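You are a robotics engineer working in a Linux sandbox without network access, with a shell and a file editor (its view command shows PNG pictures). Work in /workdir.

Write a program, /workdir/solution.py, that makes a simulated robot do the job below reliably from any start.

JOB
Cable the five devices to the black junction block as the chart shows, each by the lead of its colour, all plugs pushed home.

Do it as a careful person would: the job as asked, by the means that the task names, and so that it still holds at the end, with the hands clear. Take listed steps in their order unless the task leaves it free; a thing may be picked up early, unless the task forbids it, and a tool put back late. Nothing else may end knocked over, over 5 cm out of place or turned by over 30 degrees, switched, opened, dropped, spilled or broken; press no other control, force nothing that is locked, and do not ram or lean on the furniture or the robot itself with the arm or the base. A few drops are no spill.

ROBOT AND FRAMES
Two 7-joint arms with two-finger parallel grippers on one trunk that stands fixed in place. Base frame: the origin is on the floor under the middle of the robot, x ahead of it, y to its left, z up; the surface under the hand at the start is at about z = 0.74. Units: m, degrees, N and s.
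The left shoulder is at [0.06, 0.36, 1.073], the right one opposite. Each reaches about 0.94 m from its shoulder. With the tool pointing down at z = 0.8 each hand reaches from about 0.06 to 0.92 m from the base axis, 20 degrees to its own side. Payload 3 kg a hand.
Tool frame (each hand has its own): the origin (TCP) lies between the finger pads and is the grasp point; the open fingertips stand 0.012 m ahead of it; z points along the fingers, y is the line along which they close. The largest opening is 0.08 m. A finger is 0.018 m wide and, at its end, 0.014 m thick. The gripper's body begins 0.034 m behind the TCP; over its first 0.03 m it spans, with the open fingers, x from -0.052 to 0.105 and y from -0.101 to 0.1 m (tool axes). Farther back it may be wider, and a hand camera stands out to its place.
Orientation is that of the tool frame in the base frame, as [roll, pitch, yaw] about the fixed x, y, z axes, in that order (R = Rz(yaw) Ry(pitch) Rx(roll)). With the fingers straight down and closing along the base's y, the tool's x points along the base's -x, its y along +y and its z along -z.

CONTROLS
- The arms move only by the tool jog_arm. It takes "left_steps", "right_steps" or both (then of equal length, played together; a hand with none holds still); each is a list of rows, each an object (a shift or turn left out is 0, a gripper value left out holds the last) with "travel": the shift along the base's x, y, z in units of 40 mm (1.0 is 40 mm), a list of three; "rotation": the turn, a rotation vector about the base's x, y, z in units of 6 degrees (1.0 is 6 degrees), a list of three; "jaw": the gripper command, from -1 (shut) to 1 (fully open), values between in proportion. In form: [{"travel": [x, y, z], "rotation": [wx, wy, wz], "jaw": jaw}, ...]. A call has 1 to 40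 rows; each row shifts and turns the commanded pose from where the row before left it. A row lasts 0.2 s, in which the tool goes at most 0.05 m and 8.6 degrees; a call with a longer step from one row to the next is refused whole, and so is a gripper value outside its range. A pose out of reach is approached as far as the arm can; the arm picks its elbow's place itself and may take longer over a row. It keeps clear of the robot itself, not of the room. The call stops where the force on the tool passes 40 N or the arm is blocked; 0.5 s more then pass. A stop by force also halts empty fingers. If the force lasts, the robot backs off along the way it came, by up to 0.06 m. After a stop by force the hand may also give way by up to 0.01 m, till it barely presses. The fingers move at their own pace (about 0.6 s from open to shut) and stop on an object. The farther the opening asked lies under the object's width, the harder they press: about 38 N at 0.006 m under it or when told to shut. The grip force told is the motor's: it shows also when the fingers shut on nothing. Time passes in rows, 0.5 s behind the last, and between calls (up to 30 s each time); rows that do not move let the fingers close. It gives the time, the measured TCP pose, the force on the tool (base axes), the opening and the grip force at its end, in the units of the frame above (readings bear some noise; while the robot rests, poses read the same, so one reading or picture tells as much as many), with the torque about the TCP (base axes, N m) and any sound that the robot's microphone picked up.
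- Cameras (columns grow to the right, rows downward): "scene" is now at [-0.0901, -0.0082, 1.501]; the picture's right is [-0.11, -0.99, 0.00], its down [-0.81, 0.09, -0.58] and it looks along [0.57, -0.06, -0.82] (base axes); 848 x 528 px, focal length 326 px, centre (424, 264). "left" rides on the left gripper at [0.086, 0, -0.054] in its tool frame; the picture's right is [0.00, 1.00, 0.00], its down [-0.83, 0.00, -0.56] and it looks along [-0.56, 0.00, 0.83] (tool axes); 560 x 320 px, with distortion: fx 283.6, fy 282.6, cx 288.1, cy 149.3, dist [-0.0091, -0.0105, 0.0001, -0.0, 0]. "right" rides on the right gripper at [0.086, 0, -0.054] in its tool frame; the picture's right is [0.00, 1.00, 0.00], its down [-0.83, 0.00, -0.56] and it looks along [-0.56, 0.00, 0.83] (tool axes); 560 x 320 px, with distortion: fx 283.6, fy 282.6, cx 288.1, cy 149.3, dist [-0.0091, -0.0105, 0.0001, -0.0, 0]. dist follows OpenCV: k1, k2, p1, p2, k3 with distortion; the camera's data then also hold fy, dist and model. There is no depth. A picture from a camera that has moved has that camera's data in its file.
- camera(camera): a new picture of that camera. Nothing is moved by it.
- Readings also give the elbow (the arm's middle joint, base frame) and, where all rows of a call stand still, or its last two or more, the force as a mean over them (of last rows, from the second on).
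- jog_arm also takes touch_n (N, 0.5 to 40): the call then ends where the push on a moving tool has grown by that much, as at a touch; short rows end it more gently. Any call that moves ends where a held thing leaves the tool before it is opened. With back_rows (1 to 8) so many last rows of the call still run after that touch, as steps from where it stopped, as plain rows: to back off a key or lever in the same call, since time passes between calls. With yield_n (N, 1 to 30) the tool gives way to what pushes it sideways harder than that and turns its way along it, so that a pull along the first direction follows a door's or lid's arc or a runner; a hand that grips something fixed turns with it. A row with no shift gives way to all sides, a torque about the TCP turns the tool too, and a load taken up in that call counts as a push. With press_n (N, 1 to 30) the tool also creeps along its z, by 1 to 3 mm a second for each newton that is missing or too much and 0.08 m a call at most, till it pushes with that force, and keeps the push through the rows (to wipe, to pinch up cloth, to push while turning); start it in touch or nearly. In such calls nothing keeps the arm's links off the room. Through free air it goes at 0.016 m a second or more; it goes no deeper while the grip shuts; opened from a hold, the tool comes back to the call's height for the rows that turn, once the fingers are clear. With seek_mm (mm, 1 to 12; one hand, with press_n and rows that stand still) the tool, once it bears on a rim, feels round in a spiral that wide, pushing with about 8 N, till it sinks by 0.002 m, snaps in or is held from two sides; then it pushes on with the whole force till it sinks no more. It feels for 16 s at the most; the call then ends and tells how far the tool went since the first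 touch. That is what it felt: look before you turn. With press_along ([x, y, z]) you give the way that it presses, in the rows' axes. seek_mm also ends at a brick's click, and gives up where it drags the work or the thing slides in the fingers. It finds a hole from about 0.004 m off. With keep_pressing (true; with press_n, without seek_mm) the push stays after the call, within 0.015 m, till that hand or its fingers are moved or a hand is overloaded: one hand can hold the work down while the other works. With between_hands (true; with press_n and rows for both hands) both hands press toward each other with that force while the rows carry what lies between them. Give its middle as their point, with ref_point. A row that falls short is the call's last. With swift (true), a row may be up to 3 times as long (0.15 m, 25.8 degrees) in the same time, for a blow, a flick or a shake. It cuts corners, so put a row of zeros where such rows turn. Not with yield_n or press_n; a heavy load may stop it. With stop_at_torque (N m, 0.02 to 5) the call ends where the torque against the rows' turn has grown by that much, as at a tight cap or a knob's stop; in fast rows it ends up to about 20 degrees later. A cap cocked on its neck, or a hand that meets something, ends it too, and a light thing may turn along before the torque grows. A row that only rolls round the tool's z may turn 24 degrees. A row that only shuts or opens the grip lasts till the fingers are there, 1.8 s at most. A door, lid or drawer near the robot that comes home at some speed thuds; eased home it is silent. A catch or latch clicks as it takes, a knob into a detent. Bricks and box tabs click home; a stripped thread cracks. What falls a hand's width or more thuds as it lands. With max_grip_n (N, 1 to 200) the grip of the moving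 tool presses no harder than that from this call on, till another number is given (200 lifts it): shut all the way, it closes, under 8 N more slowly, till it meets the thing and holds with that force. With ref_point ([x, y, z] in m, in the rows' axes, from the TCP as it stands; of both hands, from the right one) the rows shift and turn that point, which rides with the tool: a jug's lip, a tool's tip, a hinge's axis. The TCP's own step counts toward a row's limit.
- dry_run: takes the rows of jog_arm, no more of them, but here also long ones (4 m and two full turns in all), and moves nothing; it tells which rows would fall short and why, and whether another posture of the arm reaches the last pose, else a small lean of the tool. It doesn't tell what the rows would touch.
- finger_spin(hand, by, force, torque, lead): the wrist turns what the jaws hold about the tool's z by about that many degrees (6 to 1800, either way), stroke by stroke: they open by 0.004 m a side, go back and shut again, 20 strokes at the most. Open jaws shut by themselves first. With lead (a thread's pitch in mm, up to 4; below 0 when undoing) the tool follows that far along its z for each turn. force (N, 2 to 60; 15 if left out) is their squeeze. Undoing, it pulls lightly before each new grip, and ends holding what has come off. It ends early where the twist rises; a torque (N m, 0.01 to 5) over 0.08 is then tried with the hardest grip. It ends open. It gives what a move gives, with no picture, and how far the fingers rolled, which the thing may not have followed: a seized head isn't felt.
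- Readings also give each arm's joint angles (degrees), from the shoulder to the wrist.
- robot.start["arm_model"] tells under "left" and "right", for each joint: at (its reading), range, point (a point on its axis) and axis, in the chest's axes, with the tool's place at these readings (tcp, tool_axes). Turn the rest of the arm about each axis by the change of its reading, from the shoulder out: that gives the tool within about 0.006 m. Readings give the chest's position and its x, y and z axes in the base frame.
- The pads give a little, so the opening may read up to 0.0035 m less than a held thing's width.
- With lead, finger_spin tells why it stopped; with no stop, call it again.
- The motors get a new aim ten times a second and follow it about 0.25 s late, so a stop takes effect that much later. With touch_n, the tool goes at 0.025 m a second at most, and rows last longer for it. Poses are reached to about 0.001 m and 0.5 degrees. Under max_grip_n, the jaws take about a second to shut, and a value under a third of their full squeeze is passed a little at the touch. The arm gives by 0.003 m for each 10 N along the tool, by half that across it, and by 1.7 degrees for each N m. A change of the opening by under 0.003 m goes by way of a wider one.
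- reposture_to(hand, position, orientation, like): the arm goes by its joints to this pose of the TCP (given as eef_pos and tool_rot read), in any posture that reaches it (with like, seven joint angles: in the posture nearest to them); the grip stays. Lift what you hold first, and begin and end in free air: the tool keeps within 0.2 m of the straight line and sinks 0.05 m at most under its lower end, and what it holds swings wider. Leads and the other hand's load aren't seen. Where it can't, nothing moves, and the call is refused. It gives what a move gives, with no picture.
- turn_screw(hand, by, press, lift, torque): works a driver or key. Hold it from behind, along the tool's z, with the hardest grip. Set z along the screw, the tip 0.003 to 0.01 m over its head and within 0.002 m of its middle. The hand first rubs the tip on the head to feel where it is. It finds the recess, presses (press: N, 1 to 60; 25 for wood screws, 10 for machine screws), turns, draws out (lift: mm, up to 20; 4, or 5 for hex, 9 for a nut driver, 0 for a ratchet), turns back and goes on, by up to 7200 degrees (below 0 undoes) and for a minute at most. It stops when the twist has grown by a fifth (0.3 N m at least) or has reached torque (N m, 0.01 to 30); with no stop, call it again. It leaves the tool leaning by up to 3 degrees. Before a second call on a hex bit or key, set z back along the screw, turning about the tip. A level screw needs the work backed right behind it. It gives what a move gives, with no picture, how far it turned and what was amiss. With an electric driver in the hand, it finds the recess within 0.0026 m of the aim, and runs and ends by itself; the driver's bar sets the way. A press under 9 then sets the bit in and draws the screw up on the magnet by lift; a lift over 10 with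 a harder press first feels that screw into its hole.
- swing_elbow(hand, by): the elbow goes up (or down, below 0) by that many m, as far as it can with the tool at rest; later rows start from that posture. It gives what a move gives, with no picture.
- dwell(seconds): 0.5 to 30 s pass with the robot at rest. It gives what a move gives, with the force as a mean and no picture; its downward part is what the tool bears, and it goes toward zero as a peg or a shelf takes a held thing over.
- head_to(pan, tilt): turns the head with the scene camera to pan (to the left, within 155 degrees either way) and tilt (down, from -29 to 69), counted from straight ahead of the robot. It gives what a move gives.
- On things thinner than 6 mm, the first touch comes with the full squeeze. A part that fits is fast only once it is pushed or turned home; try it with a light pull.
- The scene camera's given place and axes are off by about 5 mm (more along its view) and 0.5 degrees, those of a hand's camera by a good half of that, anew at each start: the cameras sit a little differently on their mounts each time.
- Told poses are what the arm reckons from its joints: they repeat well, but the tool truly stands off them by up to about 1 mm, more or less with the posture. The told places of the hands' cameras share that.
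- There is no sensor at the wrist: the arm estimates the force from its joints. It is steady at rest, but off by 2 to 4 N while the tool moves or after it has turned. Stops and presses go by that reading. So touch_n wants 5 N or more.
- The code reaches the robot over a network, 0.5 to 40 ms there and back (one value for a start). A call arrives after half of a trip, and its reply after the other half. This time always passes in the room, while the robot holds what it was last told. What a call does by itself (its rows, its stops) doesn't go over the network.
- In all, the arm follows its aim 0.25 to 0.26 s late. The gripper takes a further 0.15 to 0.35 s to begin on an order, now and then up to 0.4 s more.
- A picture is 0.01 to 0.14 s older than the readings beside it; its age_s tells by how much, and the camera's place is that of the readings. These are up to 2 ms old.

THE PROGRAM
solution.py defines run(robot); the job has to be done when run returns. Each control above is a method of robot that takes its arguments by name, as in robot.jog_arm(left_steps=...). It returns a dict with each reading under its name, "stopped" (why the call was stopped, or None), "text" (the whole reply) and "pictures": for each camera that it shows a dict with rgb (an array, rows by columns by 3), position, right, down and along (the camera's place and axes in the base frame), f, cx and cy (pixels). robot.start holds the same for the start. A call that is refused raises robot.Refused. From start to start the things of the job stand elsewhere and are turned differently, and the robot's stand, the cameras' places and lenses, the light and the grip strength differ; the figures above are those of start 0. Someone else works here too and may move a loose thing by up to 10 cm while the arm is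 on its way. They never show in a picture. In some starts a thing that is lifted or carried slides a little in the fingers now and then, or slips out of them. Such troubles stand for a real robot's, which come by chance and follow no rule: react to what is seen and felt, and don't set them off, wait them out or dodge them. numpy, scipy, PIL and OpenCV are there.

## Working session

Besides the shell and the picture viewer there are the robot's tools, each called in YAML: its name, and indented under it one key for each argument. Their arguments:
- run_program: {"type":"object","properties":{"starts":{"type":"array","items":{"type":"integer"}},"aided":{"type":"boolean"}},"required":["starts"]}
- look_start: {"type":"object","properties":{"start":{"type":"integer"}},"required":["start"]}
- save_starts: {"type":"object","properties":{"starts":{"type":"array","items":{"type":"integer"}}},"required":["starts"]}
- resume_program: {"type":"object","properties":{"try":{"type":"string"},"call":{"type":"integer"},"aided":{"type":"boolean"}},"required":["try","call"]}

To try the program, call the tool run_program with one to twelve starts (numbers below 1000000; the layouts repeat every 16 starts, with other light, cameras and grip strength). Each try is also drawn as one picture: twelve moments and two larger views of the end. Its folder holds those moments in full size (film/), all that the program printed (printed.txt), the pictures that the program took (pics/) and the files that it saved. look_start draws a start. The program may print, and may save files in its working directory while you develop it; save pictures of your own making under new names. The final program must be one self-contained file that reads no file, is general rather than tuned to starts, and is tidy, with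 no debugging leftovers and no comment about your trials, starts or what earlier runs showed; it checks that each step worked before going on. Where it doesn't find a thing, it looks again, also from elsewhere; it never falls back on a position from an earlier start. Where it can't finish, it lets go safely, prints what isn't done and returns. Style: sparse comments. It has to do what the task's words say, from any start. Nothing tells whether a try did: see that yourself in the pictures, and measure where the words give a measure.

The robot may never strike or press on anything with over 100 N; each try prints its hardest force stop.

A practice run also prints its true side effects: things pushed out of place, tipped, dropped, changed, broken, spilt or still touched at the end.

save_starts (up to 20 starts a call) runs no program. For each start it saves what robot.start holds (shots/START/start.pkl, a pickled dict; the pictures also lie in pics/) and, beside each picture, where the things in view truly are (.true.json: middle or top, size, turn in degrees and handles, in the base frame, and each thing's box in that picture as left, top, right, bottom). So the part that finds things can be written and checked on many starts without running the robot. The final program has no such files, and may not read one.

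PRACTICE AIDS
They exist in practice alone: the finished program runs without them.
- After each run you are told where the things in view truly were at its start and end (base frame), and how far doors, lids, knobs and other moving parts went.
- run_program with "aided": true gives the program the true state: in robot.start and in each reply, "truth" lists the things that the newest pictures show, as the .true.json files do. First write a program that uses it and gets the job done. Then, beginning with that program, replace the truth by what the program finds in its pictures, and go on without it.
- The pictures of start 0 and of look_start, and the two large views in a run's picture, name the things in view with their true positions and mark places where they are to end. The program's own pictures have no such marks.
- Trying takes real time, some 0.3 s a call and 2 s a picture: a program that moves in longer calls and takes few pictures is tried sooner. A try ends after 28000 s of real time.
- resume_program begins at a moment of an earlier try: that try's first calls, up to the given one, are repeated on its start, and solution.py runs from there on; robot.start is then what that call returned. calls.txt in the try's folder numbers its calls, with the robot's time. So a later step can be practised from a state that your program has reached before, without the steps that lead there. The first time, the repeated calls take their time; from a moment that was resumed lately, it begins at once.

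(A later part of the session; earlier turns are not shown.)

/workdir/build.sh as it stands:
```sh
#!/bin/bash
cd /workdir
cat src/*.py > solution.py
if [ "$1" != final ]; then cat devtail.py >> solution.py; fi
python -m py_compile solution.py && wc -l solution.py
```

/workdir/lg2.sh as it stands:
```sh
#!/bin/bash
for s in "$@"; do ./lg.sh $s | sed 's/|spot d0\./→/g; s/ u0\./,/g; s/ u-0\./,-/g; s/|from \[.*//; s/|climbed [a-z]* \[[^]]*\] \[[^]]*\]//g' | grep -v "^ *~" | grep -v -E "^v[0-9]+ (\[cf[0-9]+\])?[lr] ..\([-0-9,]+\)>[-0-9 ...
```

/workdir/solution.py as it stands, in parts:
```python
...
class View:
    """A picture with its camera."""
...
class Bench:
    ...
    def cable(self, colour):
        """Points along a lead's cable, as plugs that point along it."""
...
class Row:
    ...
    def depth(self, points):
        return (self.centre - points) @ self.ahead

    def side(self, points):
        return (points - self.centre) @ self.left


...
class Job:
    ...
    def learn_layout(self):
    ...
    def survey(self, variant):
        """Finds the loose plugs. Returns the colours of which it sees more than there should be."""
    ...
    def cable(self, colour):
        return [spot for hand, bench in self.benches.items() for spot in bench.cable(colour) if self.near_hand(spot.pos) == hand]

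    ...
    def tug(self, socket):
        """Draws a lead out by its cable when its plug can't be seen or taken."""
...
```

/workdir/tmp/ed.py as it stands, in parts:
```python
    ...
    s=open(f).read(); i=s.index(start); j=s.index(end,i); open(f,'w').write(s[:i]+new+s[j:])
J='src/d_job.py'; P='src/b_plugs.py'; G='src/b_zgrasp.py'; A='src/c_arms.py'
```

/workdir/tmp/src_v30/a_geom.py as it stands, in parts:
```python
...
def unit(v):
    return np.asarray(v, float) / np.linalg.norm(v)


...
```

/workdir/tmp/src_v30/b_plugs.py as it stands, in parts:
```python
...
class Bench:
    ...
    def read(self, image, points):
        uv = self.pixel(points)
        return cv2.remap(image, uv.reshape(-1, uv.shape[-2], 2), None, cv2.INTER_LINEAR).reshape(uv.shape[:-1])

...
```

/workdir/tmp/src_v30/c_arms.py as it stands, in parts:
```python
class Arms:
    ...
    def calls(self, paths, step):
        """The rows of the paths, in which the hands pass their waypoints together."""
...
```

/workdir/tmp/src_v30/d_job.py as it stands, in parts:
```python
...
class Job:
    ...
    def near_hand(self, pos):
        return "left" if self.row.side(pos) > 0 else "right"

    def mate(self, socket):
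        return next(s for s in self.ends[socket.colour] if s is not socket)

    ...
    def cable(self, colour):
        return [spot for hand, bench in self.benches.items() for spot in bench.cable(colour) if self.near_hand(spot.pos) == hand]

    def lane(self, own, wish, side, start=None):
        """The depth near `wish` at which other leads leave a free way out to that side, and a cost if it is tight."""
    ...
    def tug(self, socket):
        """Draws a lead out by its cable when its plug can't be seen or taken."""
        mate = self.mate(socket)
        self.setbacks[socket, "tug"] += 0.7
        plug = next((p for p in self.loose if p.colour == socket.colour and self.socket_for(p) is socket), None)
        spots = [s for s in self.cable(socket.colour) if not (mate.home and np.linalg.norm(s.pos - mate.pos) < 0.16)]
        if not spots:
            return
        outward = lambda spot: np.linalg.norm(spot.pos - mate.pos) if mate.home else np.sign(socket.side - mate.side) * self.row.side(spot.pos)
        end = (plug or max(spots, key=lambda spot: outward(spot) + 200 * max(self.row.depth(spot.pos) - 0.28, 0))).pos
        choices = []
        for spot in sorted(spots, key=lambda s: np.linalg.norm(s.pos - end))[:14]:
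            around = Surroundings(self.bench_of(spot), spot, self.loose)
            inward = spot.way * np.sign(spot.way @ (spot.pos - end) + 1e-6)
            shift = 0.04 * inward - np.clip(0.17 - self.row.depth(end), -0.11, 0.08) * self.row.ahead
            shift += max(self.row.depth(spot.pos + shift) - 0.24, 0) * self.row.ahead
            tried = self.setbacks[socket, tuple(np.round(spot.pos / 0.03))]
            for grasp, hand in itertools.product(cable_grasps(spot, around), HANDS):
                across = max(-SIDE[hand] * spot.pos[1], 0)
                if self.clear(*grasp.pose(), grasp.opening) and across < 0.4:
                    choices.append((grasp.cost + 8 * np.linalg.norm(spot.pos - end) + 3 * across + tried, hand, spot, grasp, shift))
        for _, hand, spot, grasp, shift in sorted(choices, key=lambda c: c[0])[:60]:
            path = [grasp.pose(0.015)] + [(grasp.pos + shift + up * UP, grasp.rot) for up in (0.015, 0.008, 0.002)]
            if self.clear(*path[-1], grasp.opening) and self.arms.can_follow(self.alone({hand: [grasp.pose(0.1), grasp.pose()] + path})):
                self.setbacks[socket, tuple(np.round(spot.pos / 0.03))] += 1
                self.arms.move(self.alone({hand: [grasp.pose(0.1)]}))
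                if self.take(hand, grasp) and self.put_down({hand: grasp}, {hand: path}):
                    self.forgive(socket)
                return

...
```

View /workdir/tmp/a.png

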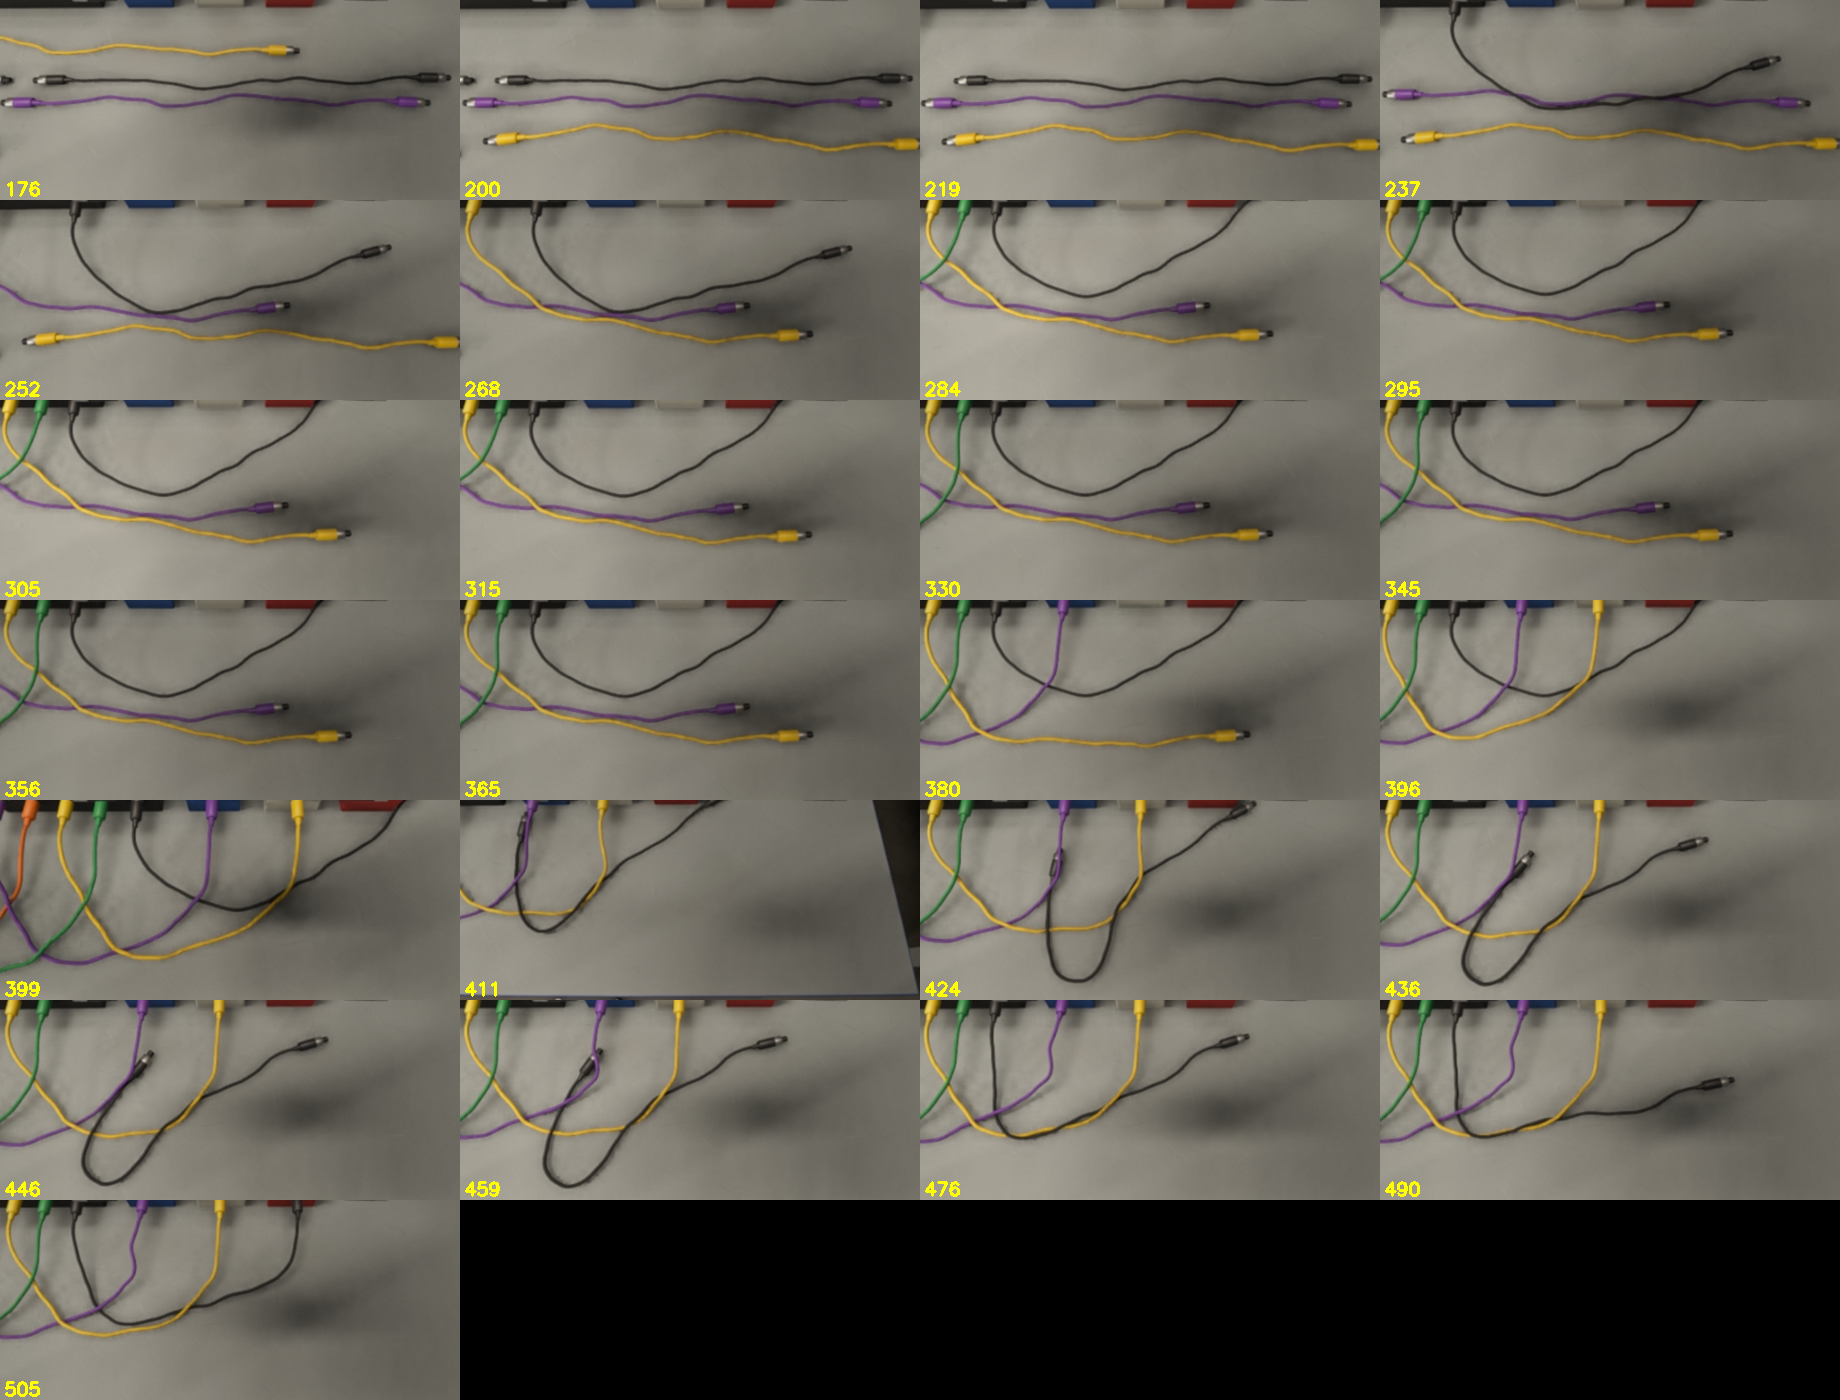

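```bash
cd /workdir && cat > tmp/callmap.py <<'E'
import sys,glob,os
run=sys.argv[1]; a,b=int(sys.argv[2]),int(sys.argv[3])
pics=sorted(os.path.basename(p) for p in glob.glob(f'runs/{run}/pics/*.png') if not os.path.basename(p).startswith('000'))
k=0; cur=0; out=[]; t0=0
for l in open(f'runs/{run}/calls.txt'):
    n,t,_,name=l.split()[:4]
    if name=='camera': name=pics[k][:-4]; cur=int(name[:3]); k+=1
    if a<=cur<=b: out.append(f'{n}:{name.replace("jog_arm","j")}(+{float(t)-t0:.1f})')
    t0=float(t)
print(' '.join(out))
E
python tmp/callmap.py 030_start57 267 284; echo; python tmp/callmap.py 030_start57 395 424; ls runs/030_start57/film; python - <<'E'
import cv2, numpy as np
d='/workdir/runs/030_start57/pics/'
ims=[cv2.rotate(cv2.imread(d+n+'.png'),cv2.ROTATE_180) for n in ['268_right','271_right','284_right','399_right','411_right','424_right']]
cv2.imwrite('/workdir/tmp/a.png',np.vstack([np.hstack(ims[i:i+3]) for i in (0,3)]))
E
```

```text
230:267_left(+0.0) 231:268_right(+0.1) 232:dry_run(+3.3) 233:j(+4.6) 234:271_right(+0.1) 235:dry_run(+0.7) 236:j(+1.1) 237:j(+1.3) 238:j(+1.9) 239:j(+3.4) 240:j(+2.5) 241:j(+1.1) 242:j(+1.1) 243:j(+3.1) 244:reposture_to(+2.3) 245:283_left(+0.1) 246:284_right(+0.0) 247:dry_run(+2.8) 248:j(+3.7) 249:j(+2.0) 250:j(+1.3) 251:j(+1.2) 252:j(+1.1) 253:j(+5.5) 254:reposture_to(+4.9)

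350:395_left(+0.0) 351:396_right(+0.1) 352:j(+6.3) 353:398_left(+0.0) 354:399_right(+0.1) 355:dry_run(+5.7) 356:j(+3.1) 357:j(+0.9) 358:j(+1.6) 359:j(+1.2) 360:j(+1.7) 361:j(+0.8) 362:j(+1.1) 363:j(+3.2) 364:410_left(+0.0) 365:411_right(+0.1) 366:dry_run(+6.3) 367:j(+2.7) 368:j(+1.6) 369:j(+1.5) 370:j(+1.0) 371:j(+1.1) 372:j(+1.6) 373:j(+1.1) 374:j(+1.1) 375:j(+3.3) 376:423_left(+0.1) 377:424_right(+0.1) 378:dry_run(+5.6) 379:j(+3.0) 380:j(+2.2) 381:j(+1.3) 382:j(+1.7) 383:j(+1.7) 384:j(+0.8) 385:j(+1.1) 386:j(+3.6) 387:reposture_to(+2.1)
00_0s.png
01_37s.png
02_74s.png
03_113s.png
04_166s.png
05_233s.png
06_296s.png
07_419s.png
08_579s.png
09_719s.png
10_846s.png
11_969s.png
```

View /workdir/tmp/a.png

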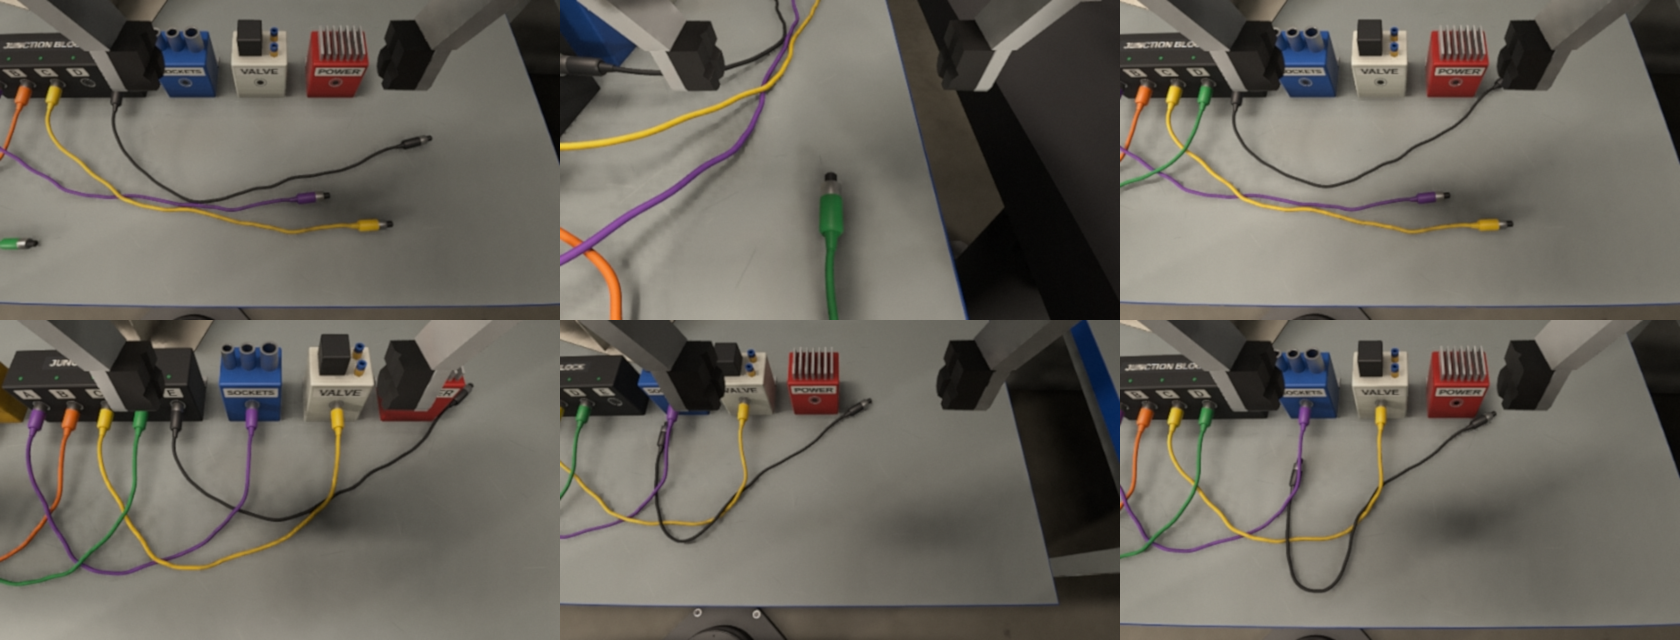

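```bash
cd /workdir && cat > tmp/peek.py <<'E'
def run(robot):
    s = robot.start
    for k in ("time_s", "stopped", "heard", "left_eef_pos", "left_width", "left_wrist_force", "right_eef_pos", "right_tool_rot", "right_width", "right_wrist_force"):
        print(k, s.get(k))
E
cp tmp/peek.py solution.py
```

```text
(no output)
```

resume_program:
  try: "030_start57"
  call: 360

```text
start 57: the program ran to its end; ended at 622 s after 0 calls; force stops 1, the hardest at 40 N; side effects: io black lead is still touched; picture: runs/032_start57/film.png
truly, at the start (base frame, m): orange lead middle [0.487, 0.094, 0.744]; orange plug middle [0.466, 0.359, 0.747], turned 171.0 degrees; orange plug middle [0.524, -0.17, 0.747], turned 177.0 degrees; green lead middle [0.297, -0.105, 0.743]; green plug middle [0.276, 0.16, 0.747], turned 170.0 degrees; green plug middle [0.346, -0.37, 0.747], turned -179.0 degrees; purple lead middle [0.408, 0.048, 0.743]; purple plug middle [0.422, 0.32, 0.747], turned 177.0 degrees; purple plug middle [0.394, -0.223, 0.747], turned 177.0 degrees; yellow lead middle [0.491, -0.111, 0.743]; yellow plug middle [0.517, 0.159, 0.747], turned 176.0 degrees; yellow plug middle [0.475, -0.382, 0.747], turned 176.0 degrees; black lead middle [0.323, 0.01, 0.744]; black plug middle [0.299, 0.281, 0.747], turned -174.0 degrees; black plug middle [0.317, -0.261, 0.748], turned 170.0 degrees; cabling chart middle [0.829, 0.131, 0.918], turned -111.0 degrees
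truly, at the end (base frame, m): orange lead middle [0.405, 0.223, 0.758]; orange plug middle [0.537, 0.35, 0.782], turned 90.0 degrees; orange plug middle [0.537, 0.096, 0.782], turned -90.0 degrees; green lead middle [0.403, 0.122, 0.76]; green plug middle [0.537, 0.24, 0.782], turned 90.0 degrees; green plug middle [0.537, 0.004, 0.781], turned -90.0 degrees; purple lead middle [0.41, -0.001, 0.758]; purple plug middle [0.537, 0.142, 0.782], turned 90.0 degrees; purple plug middle [0.537, -0.14, 0.782], turned -90.0 degrees; yellow lead middle [0.418, -0.122, 0.758]; yellow plug middle [0.537, 0.05, 0.782], turned 91.0 degrees; yellow plug middle [0.537, -0.25, 0.782], turned -90.0 degrees; black lead middle [0.42, -0.238, 0.748]; black plug middle [0.475, -0.099, 0.748], turned 101.0 degrees
time_s 621.7
stopped None
heard pop
left_eef_pos [0.421, 0.599, 1.0807]
left_width 0.08
left_wrist_force [-1.1, -0.2, 0.3]
right_eef_pos [0.3225, -0.1817, 0.7609]
right_tool_rot [179.9, 4.0, -108.3]
right_width 0.0036
right_wrist_force [1.3, 0.0, 1.5]
```

```bash
cd /workdir && ./build.sh final && cat > tmp/replay.py <<'E'
import sys,glob,os,json,cv2,numpy as np
sys.path.insert(0,'/workdir')
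import importlib.util
spec=importlib.util.spec_from_file_location('S','/workdir/solution.py'); S=importlib.util.module_from_spec(spec); spec.loader.exec_module(S)
def pic(run,name):
    d=json.load(open(f'/workdir/runs/{run}/pics/{name}.json')); d['rgb']=cv2.cvtColor(cv2.imread(f'/workdir/runs/{run}/pics/{name}.png'),cv2.COLOR_BGR2RGB); return d
def job(run):
    names=sorted(os.path.basename(p)[:-4] for p in glob.glob(f'/workdir/runs/{run}/pics/*.png') if not os.path.basename(p).startswith('000'))
    class R:
        class Refused(Exception): pass
        start={'pictures':{h:pic(run,'000_'+h) for h in S.HANDS},**{h+'_eef_pos':[0.5,0,1] for h in S.HANDS},**{h+'_tool_rot':[180,0,180] for h in S.HANDS}}
    j=S.Job(R()); j.queue=names
    j.arms.move=lambda *a,**k: True; j.arms.note=lambda *a: None; j.arms.call=lambda *a,**k: {}; j.withdraw=lambda *a: None
    j.arms.look=lambda cam: S.View(pic(run,j.queue.pop(0)))
    assert j.learn_layout()
    return j
E
cat > tmp/t1.py <<'E'
from replay import *
j=job('030_start57')
for s in j.sockets: s.home = not (s.colour=='black' and not s.on_block)
j.queue=['398_left','399_right']; j.survey(1)
print([(p.colour,p.pos) for p in j.loose])
for s in j.cable('black'): print('%.0f,%.0f'%(1000*j.row.depth(s.pos),1000*j.row.side(s.pos)),end='  ')
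sock=j.ends['black'][0]
def cf(paths):
    print('\ntry',[(h,'%.0f,%.0f -> %.0f,%.0f'%(1000*j.row.depth(p[1][0]),1000*j.row.side(p[1][0]),1000*j.row.depth(p[-1][0]),1000*j.row.side(p[-1][0]))) for h,p in paths.items() if len(p)>1],end=''); cf.n+=1
    if cf.n>3: raise SystemExit
    return False
cf.n=0
j.arms.can_follow=cf
j.tug(sock)
E
cd tmp && python t1.py; cd ..; echo; for r in 030_start62 030_start56; do python tmp/callmap.py $r 16 999 | sed 's/[0-9]*_left(+0.[01]) [0-9]*:[0-9]*_right(+0.[01])/\n/g' | sed 's/ [0-9]*:/ /g; s/dry_run([^)]*)//g; s/(+/(/g; s/  */ /g; s/j(\([0-9.]*\))/\1/g; s/reposture_to/R/g; s/_right([^)]*)/r/g; s/_left([^)]*)/l/g'; done
```

```text
1312 solution.py
[]
1,74  1,122  1,284  1,303  1,346  1,-72  1,-53  1,-34  4,-429  4,-182  17,-421  21,-63  30,-411  36,-61  40,-399  49,-387  54,-64  58,-373  66,-360  68,-71  73,-346  82,-330  82,-80  92,-319  94,-91  101,-306  106,-106  107,-291  115,-120  124,-135  131,-252  135,-160  138,-238  140,-176  143,-222  145,-196  
try [('right', '140,-176 -> 232,-214')]
try [('right', '140,-176 -> 232,-214')]
try [('right', '140,-176 -> 232,-214')]
try [('right', '145,-196 -> 231,-235')]
14:
 4.0 021l 1.5 1.5 1.1 4.3 1.1 1.1 3.9 R(2.9) 
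 3.7 040l 1.4 1.3 1.1 046r 1.4 2.1 1.1 5.7 1.0 1.3 1.1 4.5 R(5.5) 
 3.6 067l 3.0 1.3 1.2 073r 1.5 1.3 1.1 4.6 1.3 1.3 1.4 4.4 R(2.2) R(2.3) 
 2.7 094r 1.4 1.4 2.6 100l 1.9 1.4 2.5 4.7 0.9 0.9 1.2 3.5 R(6.2) R(2.3) 
 2.0 120r 1.9 1.6 2.6 125l 1.3 1.3 2.5 5.5 1.7 0.9 1.1 2.6 1.3 R(2.7) 1.7 R(6.0) 
 2.8 147l 1.5 1.3 0.9 3.3 2.7 1.1 1.1 1.8 1.5 R(3.3) R(1.4) 
 3.5 166l 1.1 1.3 1.1 3.3 2.9 1.1 1.3 2.7 R(4.9) 
 3.1 183l 1.2 1.3 2.3 1.8 0.9 1.3 3.5 
 4.0 197l 1.1 1.6 1.0 0.9 3.2 2.7 1.1 1.1 3.2 R(3.2) 
 3.7 215r 1.3 1.3 0.9 3.5 2.5 1.1 1.1 2.7 R(5.0) 
 4.8 231r 1.9 1.3 1.1 3.4 2.3 0.9 1.1 2.9 R(3.0) 
 3.2 248l 1.7 2.0 1.2 3.5 2.7 0.9 1.1 2.3 R(2.5) 
 2.8 264l 2.8 1.3 1.1 3.2 2.9 1.1 1.7 2.5 
 2.7 279r 3.3 1.3 1.1 3.1 2.4 1.1 1.3 2.3 
 3.0 294r 1.3 1.3 1.1 3.6 2.3 1.1 1.1 2.0 R(4.7) 
 3.2 310r 1.1 1.3 1.1 3.4 2.3 1.1 1.1 2.1 R(2.3) 
 6.2 
 2.1 
 2.1 
 3.1
14:
 3.2 021l 1.1 1.3 1.1 4.4 0.9 1.1 3.5 
 3.7 039l 1.4 2.1 0.9 045r 0.9 1.4 1.1 2.3 1.0 0.9 1.2 3.2 
 3.1 063l 1.4 1.4 1.1 069r 2.7 1.3 1.2 2.9 0.9 1.0 1.1 3.1 R(2.5) 
 2.9 089r 1.1 1.4 2.3 095l 1.5 1.3 1.2 3.7 1.3 1.0 1.1 4.4 1.8 R(4.2) 1.1 R(3.2) 
 3.5 119r 1.2 1.9 2.4 125l 1.9 1.3 1.3 3.9 1.4 0.9 1.7 4.2 R(5.5) 
 1.9 143r 1.3 2.3 2.3 149l 2.2 1.4 2.3 4.9 0.9 1.3 1.1 1.7 1.2 R(2.3) 1.7 R(3.7) 
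 3.7 170r 1.2 1.4 0.9 0.9 3.6 2.6 1.1 1.4 2.2 R(1.6) 1.7 R(4.2) 
 2.9 190r 1.2 1.4 1.1 3.4 2.4 1.1 1.2 1.6 R(1.5) 1.6 R(3.3) 
 3.9 209r 1.6 1.4 0.9 3.4 2.3 1.2 1.1 2.3 R(2.2) 
 4.3 225l 1.1 1.3 1.0 3.3 2.6 1.1 1.2 2.0 R(2.3) 
 4.0 242r 1.1 1.3 1.2 3.3 2.7 1.1 1.1 3.4 
 3.0 257l 2.5 1.4 1.1 3.5 2.6 0.9 1.2 1.9 R(4.6) 
 3.5 274r 1.8 1.4 1.1 3.5 2.4 1.1 1.2 3.1 R(5.7) 
 3.3 292r 3.1 1.4 1.1 3.3 2.5 1.0 1.7 3.1 
 2.7 308r 3.6 1.3 1.2 3.1 2.6 1.2 1.2 1.6 R(1.4) 2.2 R(5.7) 
 1.9 331l 4.0 0.8 2.1 R(2.8) 
 4.5 346r 2.4 1.3 1.2 3.1 2.5 1.1 1.3 4.3 
 9.1 
 1.3 
 2.1 
 3.1
```

```bash
cd /workdir && cat mkresume.py && python - <<'E'
def sub(path, a, b):
    s=open(path).read(); assert s.count(a)==1,(path,a,s.count(a)); open(path,'w').write(s.replace(a,b))
J='src/d_job.py'
sub(J,"""        return [spot for hand, bench in self.benches.items() for spot in bench.cable(colour) if self.near_hand(spot.pos) == hand]
""","""        return [spot for hand, bench in self.benches.items() for spot in bench.cable(colour)
                if self.near_hand(spot.pos) == hand and self.row.depth(spot.pos) > 0.01]
""")
sub(J,"""            shift += max(self.row.depth(spot.pos + shift) - 0.24, 0) * self.row.ahead
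""","""            shift += max(self.row.depth(spot.pos + shift) - 0.24, 0) * self.row.ahead
            if mate.home:
                # Drawn taut, the cable would pull its other plug out.
                before, after = ((pos - mate.pos) * [1, 1, 0] for pos in (spot.pos, spot.pos + shift))
                shift -= max(np.linalg.norm(after) - np.linalg.norm(before) - 0.01, 0) * unit(after)
""")
E
./build.sh final; cd tmp; python t1.py; cd ..; echo; python tmp/callmap.py 030_start62 197 197; python tmp/callmap.py 030_start56 170 170
```

```text
import sys,base64,subprocess
run,n=sys.argv[1],int(sys.argv[2])
subprocess.run('./build.sh',shell=True)
b=base64.b64encode(open(f'runs/{run}/state{n:03d}.pkl','rb').read()).decode()
open('solution.py','a').write(f'''

def _ll(self):
    import base64
    def obj(cls, d):
        o = cls.__new__(cls); o.__dict__.update(d); return o
    r, self.mount, s = _pk.loads(base64.b64decode("{b}"))
    self.row = self.rough_row = obj(Row, r); self.sockets = [obj(Socket, k) for k in s]
    self.ends = {{c: sorted((s for s in self.sockets if s.colour == c), key=lambda s: s.on_block) for c in COLOURS}}
    return True
Job.learn_layout = _ll
''')
1317 solution.py
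[]
17,-421  21,-63  30,-411  36,-61  40,-399  49,-387  54,-64  58,-373  66,-360  68,-71  73,-346  82,-330  82,-80  92,-319  94,-91  101,-306  106,-106  107,-291  115,-120  124,-135  131,-252  135,-160  138,-238  140,-176  143,-222  145,-196  
try [('right', '40,-399 -> 147,-369')]
try [('right', '66,-360 -> 166,-326')]
try [('right', '73,-346 -> 170,-310')]
try [('right', '92,-319 -> 184,-273')]
166:197_left(+0.0) 167:dry_run(+0.3) 168:j(+1.1) 169:j(+1.6) 170:j(+1.0) 171:j(+0.9) 172:j(+3.2) 173:j(+2.7) 174:j(+1.1) 175:j(+1.1) 176:j(+3.2) 177:reposture_to(+3.2)
141:170_right(+0.0) 142:dry_run(+1.0) 143:j(+1.2) 144:j(+1.4) 145:j(+0.9) 146:j(+0.9) 147:j(+3.6) 148:j(+2.6) 149:j(+1.1) 150:j(+1.4) 151:j(+2.2) 152:reposture_to(+1.6) 153:j(+1.7) 154:reposture_to(+4.2)
```

```bash
cd /workdir && python - <<'E'
def sub(path, a, b):
    s=open(path).read(); assert s.count(a)==1,(path,a,s.count(a)); open(path,'w').write(s.replace(a,b))
sub('src/d_job.py',"""            if mate.home:
                # Drawn taut""","""            if mate.home and np.linalg.norm(spot.pos - end) > 0.12:
                # Drawn taut""")
E
./build.sh final; cat > tmp/t2.py <<'E'
from replay import *
import pickle
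j=job('030_start57')
for s in j.sockets: s.home = not (s.colour=='black' and not s.on_block)
pickle.dump((vars(j.row), j.mount, [vars(s) for s in j.sockets]), open('/workdir/runs/030_start57/state001.pkl','wb'))
E
cd tmp && python t2.py; cd ..; cp tmp/peek.py solution.py
```

```text
1317 solution.py
```

resume_program:
  try: "030_start56"
  call: 145

```text
start 56: the program ran to its end; ended at 231 s after 0 calls; force stops 1, the hardest at 40 N; side effects: none; picture: runs/033_start56/film.png
truly, at the start (base frame, m): orange lead middle [0.471, 0.007, 0.744]; orange plug middle [0.451, 0.277, 0.747], turned -178.0 degrees; orange plug middle [0.475, -0.265, 0.747], turned 180.0 degrees; green lead middle [0.297, -0.179, 0.743]; green plug middle [0.279, 0.093, 0.747], turned -176.0 degrees; green plug middle [0.315, -0.45, 0.747], turned -176.0 degrees; purple lead middle [0.344, -0.149, 0.743]; purple plug middle [0.318, 0.122, 0.747], turned -174.0 degrees; purple plug middle [0.371, -0.42, 0.747], turned -174.0 degrees; yellow lead middle [0.524, 0.012, 0.743]; yellow plug middle [0.517, 0.284, 0.747], turned -179.0 degrees; yellow plug middle [0.53, -0.26, 0.747], turned -179.0 degrees; black lead middle [0.457, -0.078, 0.743]; black plug middle [0.396, 0.184, 0.747], turned -171.0 degrees; black plug middle [0.519, -0.34, 0.747], turned -179.0 degrees; cabling chart middle [0.817, -0.09, 0.918], turned -99.0 degrees
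truly, at the end (base frame, m): orange lead middle [0.297, 0.262, 0.743]; orange plug middle [0.312, 0.532, 0.747], turned 164.0 degrees; orange plug middle [0.309, -0.009, 0.747], turned 180.0 degrees; green lead middle [0.365, 0.258, 0.743]; green plug middle [0.364, 0.531, 0.748], turned -180.0 degrees; green plug middle [0.366, -0.014, 0.748], turned -180.0 degrees; purple lead middle [0.319, -0.371, 0.743]; purple plug middle [0.32, -0.1, 0.747], turned -180.0 degrees; yellow lead middle [0.434, -0.375, 0.743]; yellow plug middle [0.429, -0.104, 0.747], turned -175.0 degrees; yellow plug middle [0.43, -0.647, 0.747], turned -180.0 degrees; black lead middle [0.39, -0.367, 0.743]; black plug middle [0.387, -0.096, 0.747], turned -179.0 degrees; black plug middle [0.391, -0.639, 0.747], turned -180.0 degrees; cabling chart middle [0.817, -0.09, 0.918], turned -99.0 degrees
time_s 231.1
stopped None
heard None
left_eef_pos [0.4206, 0.598, 1.0802]
left_width 0.08
left_wrist_force [-1.2, -0.8, -1.4]
right_eef_pos [0.4303, -0.1155, 0.7552]
right_tool_rot [-179.9, 19.8, -84.8]
right_width 0.0319
right_wrist_force [-0.1, 0.7, 0.8]
```

```bash
cd /workdir && python mkresume.py 030_start57 1
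```

```text
1384 solution.py
```

resume_program:
  try: "030_start57"
  call: 351

```text
start 57: the program ran to its end; ended at 697 s after 64 calls; force stops 0; side effects: none; picture: runs/034_start57/film.png
truly, at the start (base frame, m): orange lead middle [0.487, 0.094, 0.744]; orange plug middle [0.466, 0.359, 0.747], turned 171.0 degrees; orange plug middle [0.524, -0.17, 0.747], turned 177.0 degrees; green lead middle [0.297, -0.105, 0.743]; green plug middle [0.276, 0.16, 0.747], turned 170.0 degrees; green plug middle [0.346, -0.37, 0.747], turned -179.0 degrees; purple lead middle [0.408, 0.048, 0.743]; purple plug middle [0.422, 0.32, 0.747], turned 177.0 degrees; purple plug middle [0.394, -0.223, 0.747], turned 177.0 degrees; yellow lead middle [0.491, -0.111, 0.743]; yellow plug middle [0.517, 0.159, 0.747], turned 176.0 degrees; yellow plug middle [0.475, -0.382, 0.747], turned 176.0 degrees; black lead middle [0.323, 0.01, 0.744]; black plug middle [0.299, 0.281, 0.747], turned -174.0 degrees; black plug middle [0.317, -0.261, 0.748], turned 170.0 degrees; cabling chart middle [0.829, 0.131, 0.918], turned -111.0 degrees
truly, at the end (base frame, m): orange lead middle [0.405, 0.223, 0.758]; orange plug middle [0.537, 0.35, 0.782], turned 90.0 degrees; orange plug middle [0.537, 0.096, 0.782], turned -90.0 degrees; green lead middle [0.403, 0.122, 0.761]; green plug middle [0.537, 0.24, 0.782], turned 90.0 degrees; green plug middle [0.537, 0.004, 0.781], turned -90.0 degrees; purple lead middle [0.409, 0.001, 0.758]; purple plug middle [0.537, 0.142, 0.782], turned 90.0 degrees; purple plug middle [0.537, -0.14, 0.782], turned -90.0 degrees; yellow lead middle [0.412, -0.099, 0.76]; yellow plug middle [0.537, 0.05, 0.782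], turned 90.0 degrees; yellow plug middle [0.537, -0.25, 0.782], turned -90.0 degrees; black lead middle [0.416, -0.201, 0.757]; black plug middle [0.536, -0.042, 0.78], turned 91.0 degrees; black plug middle [0.537, -0.36, 0.782], turned -90.0 degrees
time 697.4 home 10 cpu 26
```

```bash
cd /workdir && W=200 ./lg2.sh 034_start57; cp tmp/peek.py solution.py
```

```text
== 034_start57
v2 N bl(0,-392)>-392 None |take False w 0.0 z0.7530 |tugged black -0.392 
v4 NONE 
v6 NONE |move [right] {step: 0.03} SHORT None None put |tugged black -0.392 
v8 r bl(28,-435)>-392 (cable,-31,4,2.9) c.74 put 
```

resume_program:
  try: "030_start56"
  call: 144

```text
start 56: the program ran to its end; ended at 230 s after 0 calls; force stops 1, the hardest at 40 N; side effects: none; picture: runs/035_start56/film.png
truly, at the start (base frame, m): orange lead middle [0.471, 0.007, 0.744]; orange plug middle [0.451, 0.277, 0.747], turned -178.0 degrees; orange plug middle [0.475, -0.265, 0.747], turned 180.0 degrees; green lead middle [0.297, -0.179, 0.743]; green plug middle [0.279, 0.093, 0.747], turned -176.0 degrees; green plug middle [0.315, -0.45, 0.747], turned -176.0 degrees; purple lead middle [0.344, -0.149, 0.743]; purple plug middle [0.318, 0.122, 0.747], turned -174.0 degrees; purple plug middle [0.371, -0.42, 0.747], turned -174.0 degrees; yellow lead middle [0.524, 0.012, 0.743]; yellow plug middle [0.517, 0.284, 0.747], turned -179.0 degrees; yellow plug middle [0.53, -0.26, 0.747], turned -179.0 degrees; black lead middle [0.457, -0.078, 0.743]; black plug middle [0.396, 0.184, 0.747], turned -171.0 degrees; black plug middle [0.519, -0.34, 0.747], turned -179.0 degrees; cabling chart middle [0.817, -0.09, 0.918], turned -99.0 degrees
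truly, at the end (base frame, m): orange lead middle [0.297, 0.262, 0.743]; orange plug middle [0.312, 0.532, 0.747], turned 164.0 degrees; orange plug middle [0.309, -0.009, 0.747], turned 180.0 degrees; green lead middle [0.365, 0.258, 0.743]; green plug middle [0.364, 0.531, 0.748], turned -180.0 degrees; green plug middle [0.366, -0.014, 0.748], turned -180.0 degrees; purple lead middle [0.319, -0.371, 0.743]; purple plug middle [0.32, -0.1, 0.747], turned -180.0 degrees; yellow lead middle [0.434, -0.375, 0.743]; yellow plug middle [0.429, -0.104, 0.747], turned -175.0 degrees; yellow plug middle [0.43, -0.647, 0.747], turned -180.0 degrees; black lead middle [0.39, -0.367, 0.743]; black plug middle [0.388, -0.096, 0.747], turned -179.0 degrees; black plug middle [0.391, -0.639, 0.747], turned -180.0 degrees; cabling chart middle [0.817, -0.09, 0.918], turned -99.0 degrees
time_s 230.2
stopped stopped in row 3 (right hand): the force on the tool changed by as much as was asked; the commanded pose now lies on the row's line, as far along as the tool got
heard None
left_eef_pos [0.4204, 0.5981, 1.0802]
left_width 0.08
left_wrist_force [-1.1, -0.1, -1.0]
right_eef_pos [0.431, -0.1143, 0.7653]
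right_tool_rot [180.0, 19.9, -84.9]
right_width 0.0441
right_wrist_force [-0.4, -0.7, 0.8]
```

resume_program:
  try: "030_start62"
  call: 169

```text
start 62: the program ran to its end; ended at 293 s after 0 calls; force stops 1, the hardest at 40 N; side effects: io purple lead is still touched; picture: runs/036_start62/film.png
truly, at the start (base frame, m): orange lead middle [0.487, -0.09, 0.744]; orange plug middle [0.501, 0.181, 0.748], turned 177.0 degrees; orange plug middle [0.469, -0.362, 0.747], turned 177.0 degrees; green lead middle [0.287, -0.022, 0.743]; green plug middle [0.294, 0.25, 0.747], turned 179.0 degrees; green plug middle [0.281, -0.294, 0.747], turned 179.0 degrees; purple lead middle [0.5, 0.095, 0.743]; purple plug middle [0.471, 0.365, 0.747], turned -172.0 degrees; purple plug middle [0.527, -0.175, 0.747], turned -174.0 degrees; yellow lead middle [0.438, 0.01, 0.743]; yellow plug middle [0.402, 0.275, 0.75], turned -161.0 degrees; yellow plug middle [0.419, -0.26, 0.747], turned 174.0 degrees; black lead middle [0.368, 0.133, 0.743]; black plug middle [0.408, 0.402, 0.747], turned 171.0 degrees; black plug middle [0.328, -0.136, 0.747], turned 172.0 degrees; cabling chart middle [0.823, 0.069, 0.918], turned -108.0 degrees
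truly, at the end (base frame, m): orange lead middle [0.416, 0.285, 0.75]; orange plug middle [0.41, 0.551, 0.748], turned 173.0 degrees; purple lead middle [0.409, -0.048, 0.753]; purple plug middle [0.396, -0.312, 0.748], turned -178.0 degrees; yellow lead middle [0.382, -0.261, 0.743]; yellow plug middle [0.374, -0.532, 0.748], turned 180.0 degrees; black lead middle [0.319, -0.262, 0.743]; black plug middle [0.32, -0.533, 0.747], turned -180.0 degrees; cabling chart middle [0.823, 0.069, 0.918], turned -108.0 degrees
time_s 293.3
stopped stopped in row 3 (left hand): the force on the tool changed by as much as was asked; the commanded pose now lies on the row's line, as far along as the tool got
heard None
left_eef_pos [0.4155, -0.0008, 0.7589]
left_width 0.044
left_wrist_force [0.1, 1.7, 1.6]
right_eef_pos [0.4206, -0.6016, 1.08]
right_tool_rot [179.8, -0.2, -179.9]
right_width 0.0799
right_wrist_force [-1.4, 2.2, 0.1]
```

```bash
cd /workdir && for r in "030_start56 16 170" "030_start62 16 197"; do python tmp/callmap.py $r | sed 's/[0-9]*:[0-9]*_left(+0.[01]) [0-9]*:[0-9]*_right(+0.[01])/\n/g' | sed 's/[0-9]*:dry_run([^)]*)//g; s/(+/(/g; s/  */ /g; s/j(\([0-9.]*\))/\1/g; s/reposture_to/R/g; s/[0-9]*:[0-9]*_right([^)]*)/r/g; s/[0-9]*:[0-9]*_left([^)]*)/l/g'; done
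```

```text
 17:3.2 l 20:1.1 21:1.3 22:1.1 23:4.4 24:0.9 25:1.1 26:3.5 
 31:3.7 l 34:1.4 35:2.1 36:0.9 r 39:0.9 40:1.4 41:1.1 42:2.3 43:1.0 44:0.9 45:1.2 46:3.2 
 51:3.1 l 54:1.4 55:1.4 56:1.1 r 59:2.7 60:1.3 61:1.2 62:2.9 63:0.9 64:1.0 65:1.1 66:3.1 67:R(2.5) 
 72:2.9 r 75:1.1 76:1.4 77:2.3 l 80:1.5 81:1.3 82:1.2 83:3.7 84:1.3 85:1.0 86:1.1 87:4.4 88:1.8 89:R(4.2) 90:1.1 91:R(3.2) 
 96:3.5 r 99:1.2 100:1.9 101:2.4 l 104:1.9 105:1.3 106:1.3 107:3.9 108:1.4 109:0.9 110:1.7 111:4.2 112:R(5.5) 
 117:1.9 r 120:1.3 121:2.3 122:2.3 l 125:2.2 126:1.4 127:2.3 128:4.9 129:0.9 130:1.3 131:1.1 132:1.7 133:1.2 134:R(2.3) 135:1.7 136:R(3.7) 
 140:3.7 r 143:1.2 144:1.4 145:0.9 146:0.9 147:3.6 148:2.6 149:1.1 150:1.4 151:2.2 152:R(1.6) 153:1.7 154:R(4.2)

 17:4.0 l 20:1.5 21:1.5 22:1.1 23:4.3 24:1.1 25:1.1 26:3.9 27:R(2.9) 
 32:3.7 l 35:1.4 36:1.3 37:1.1 r 40:1.4 41:2.1 42:1.1 43:5.7 44:1.0 45:1.3 46:1.1 47:4.5 48:R(5.5) 
 53:3.6 l 56:3.0 57:1.3 58:1.2 r 61:1.5 62:1.3 63:1.1 64:4.6 65:1.3 66:1.3 67:1.4 68:4.4 69:R(2.2) 70:R(2.3) 
 75:2.7 r 78:1.4 79:1.4 80:2.6 l 83:1.9 84:1.4 85:2.5 86:4.7 87:0.9 88:0.9 89:1.2 90:3.5 91:R(6.2) 92:R(2.3) 
 97:2.0 r 100:1.9 101:1.6 102:2.6 l 105:1.3 106:1.3 107:2.5 108:5.5 109:1.7 110:0.9 111:1.1 112:2.6 113:1.3 114:R(2.7) 115:1.7 116:R(6.0) 
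 120:2.8 l 123:1.5 124:1.3 125:0.9 126:3.3 127:2.7 128:1.1 129:1.1 130:1.8 131:1.5 132:R(3.3) 133:R(1.4) 
 137:3.5 l 140:1.1 141:1.3 142:1.1 143:3.3 144:2.9 145:1.1 146:1.3 147:2.7 148:R(4.9) 
 152:3.1 l 155:1.2 156:1.3 157:2.3 158:1.8 159:0.9 160:1.3 161:3.5 
 165:4.0 l 168:1.1 169:1.6 170:1.0 171:0.9 172:3.2 173:2.7 174:1.1 175:1.1 176:3.2 177:R(3.2)
```

resume_program:
  try: "030_start56"
  call: 87

```text
start 56: the program ran to its end; ended at 129 s after 0 calls; force stops 0; side effects: none; picture: runs/037_start56/film.png
truly, at the start (base frame, m): orange lead middle [0.471, 0.007, 0.744]; orange plug middle [0.451, 0.277, 0.747], turned -178.0 degrees; orange plug middle [0.475, -0.265, 0.747], turned 180.0 degrees; green lead middle [0.297, -0.179, 0.743]; green plug middle [0.279, 0.093, 0.747], turned -176.0 degrees; green plug middle [0.315, -0.45, 0.747], turned -176.0 degrees; purple lead middle [0.344, -0.149, 0.743]; purple plug middle [0.318, 0.122, 0.747], turned -174.0 degrees; purple plug middle [0.371, -0.42, 0.747], turned -174.0 degrees; yellow lead middle [0.524, 0.012, 0.743]; yellow plug middle [0.517, 0.284, 0.747], turned -179.0 degrees; yellow plug middle [0.53, -0.26, 0.747], turned -179.0 degrees; black lead middle [0.457, -0.078, 0.743]; black plug middle [0.396, 0.184, 0.747], turned -171.0 degrees; black plug middle [0.519, -0.34, 0.747], turned -179.0 degrees; cabling chart middle [0.817, -0.09, 0.918], turned -99.0 degrees
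truly, at the end (base frame, m): orange lead middle [0.297, 0.262, 0.743]; orange plug middle [0.312, 0.532, 0.747], turned 164.0 degrees; orange plug middle [0.309, -0.009, 0.747], turned 180.0 degrees; green lead middle [0.365, 0.259, 0.743]; green plug middle [0.364, 0.531, 0.747], turned -180.0 degrees; green plug middle [0.366, -0.013, 0.747], turned -180.0 degrees; purple lead middle [0.319, -0.371, 0.743]; purple plug middle [0.32, -0.1, 0.747], turned -180.0 degrees; yellow lead middle [0.524, 0.012, 0.743]; yellow plug middle [0.517, 0.284, 0.747], turned -179.0 degrees; yellow plug middle [0.53, -0.26, 0.747], turned -179.0 degrees; black lead middle [0.457, -0.078, 0.743]; black plug middle [0.395, 0.185, 0.748], turned -174.0 degrees; black plug middle [0.519, -0.34, 0.748], turned -178.0 degrees
time_s 129.0
stopped None
heard None
left_eef_pos [0.3307, 0.4156, 0.9211]
left_width 0.0798
left_wrist_force [-0.4, 1.1, -2.0]
right_eef_pos [0.3314, -0.1526, 0.9262]
right_tool_rot [177.2, 1.2, 179.5]
right_width 0.08
right_wrist_force [-0.8, 0.0, -0.9]
```

resume_program:
  try: "030_start62"
  call: 112

```text
start 62: the program ran to its end; ended at 192 s after 0 calls; force stops 1, the hardest at 40 N; side effects: none; picture: runs/038_start62/film.png
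truly, at the start (base frame, m): orange lead middle [0.487, -0.09, 0.744]; orange plug middle [0.501, 0.181, 0.748], turned 177.0 degrees; orange plug middle [0.469, -0.362, 0.747], turned 177.0 degrees; green lead middle [0.287, -0.022, 0.743]; green plug middle [0.294, 0.25, 0.747], turned 179.0 degrees; green plug middle [0.281, -0.294, 0.747], turned 179.0 degrees; purple lead middle [0.5, 0.095, 0.743]; purple plug middle [0.471, 0.365, 0.747], turned -172.0 degrees; purple plug middle [0.527, -0.175, 0.747], turned -174.0 degrees; yellow lead middle [0.438, 0.01, 0.743]; yellow plug middle [0.402, 0.275, 0.75], turned -161.0 degrees; yellow plug middle [0.419, -0.26, 0.747], turned 174.0 degrees; black lead middle [0.368, 0.133, 0.743]; black plug middle [0.408, 0.402, 0.747], turned 171.0 degrees; black plug middle [0.328, -0.136, 0.747], turned 172.0 degrees; cabling chart middle [0.823, 0.069, 0.918], turned -108.0 degrees
truly, at the end (base frame, m): orange lead middle [0.416, 0.366, 0.743]; orange plug middle [0.416, 0.637, 0.747], turned -179.0 degrees; orange plug middle [0.414, 0.094, 0.747], turned -180.0 degrees; green lead middle [0.314, 0.369, 0.743]; green plug middle [0.308, 0.097, 0.748], turned 179.0 degrees; purple lead middle [0.429, -0.265, 0.743]; purple plug middle [0.429, 0.006, 0.747], turned -180.0 degrees; purple plug middle [0.432, -0.537, 0.747], turned 179.0 degrees; yellow lead middle [0.375, -0.262, 0.743]; yellow plug middle [0.373, 0.009, 0.747], turned -179.0 degrees; yellow plug middle [0.374, -0.534, 0.747], turned -180.0 degrees; black lead middle [0.319, -0.262, 0.743]; black plug middle [0.318, 0.01, 0.747], turned -179.0 degrees; black plug middle [0.32, -0.533, 0.747], turned -180.0 degrees; cabling chart middle [0.823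, 0.069, 0.918], turned -108.0 degrees
time_s 192.3
stopped None
heard None
left_eef_pos [0.4061, 0.1273, 0.9114]
left_width 0.0799
left_wrist_force [0.2, -1.6, -0.9]
right_eef_pos [0.4005, -0.4445, 0.9064]
right_tool_rot [179.5, 9.4, -175.1]
right_width 0.0799
right_wrist_force [-1.6, -0.3, -1.3]
```

```bash
cd /workdir && ./build.sh final && cp -r src tmp/src_v31 && diff tmp/solution_v30.py solution.py
```

```text
1317 solution.py
872c872,873
<         return [spot for hand, bench in self.benches.items() for spot in bench.cable(colour) if self.near_hand(spot.pos) == hand]
---
>         return [spot for hand, bench in self.benches.items() for spot in bench.cable(colour)
>                 if self.near_hand(spot.pos) == hand and self.row.depth(spot.pos) > 0.01]
1227a1229,1232
>             if mate.home and np.linalg.norm(spot.pos - end) > 0.12:
>                 # Drawn taut, the cable would pull its other plug out.
>                 before, after = ((pos - mate.pos) * [1, 1, 0] for pos in (spot.pos, spot.pos + shift))
>                 shift -= max(np.linalg.norm(after) - np.linalg.norm(before) - 0.01, 0) * unit(after)
```

```bash
cd /workdir && cp tmp/peek.py solution.py
```

```text
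(no output)
```

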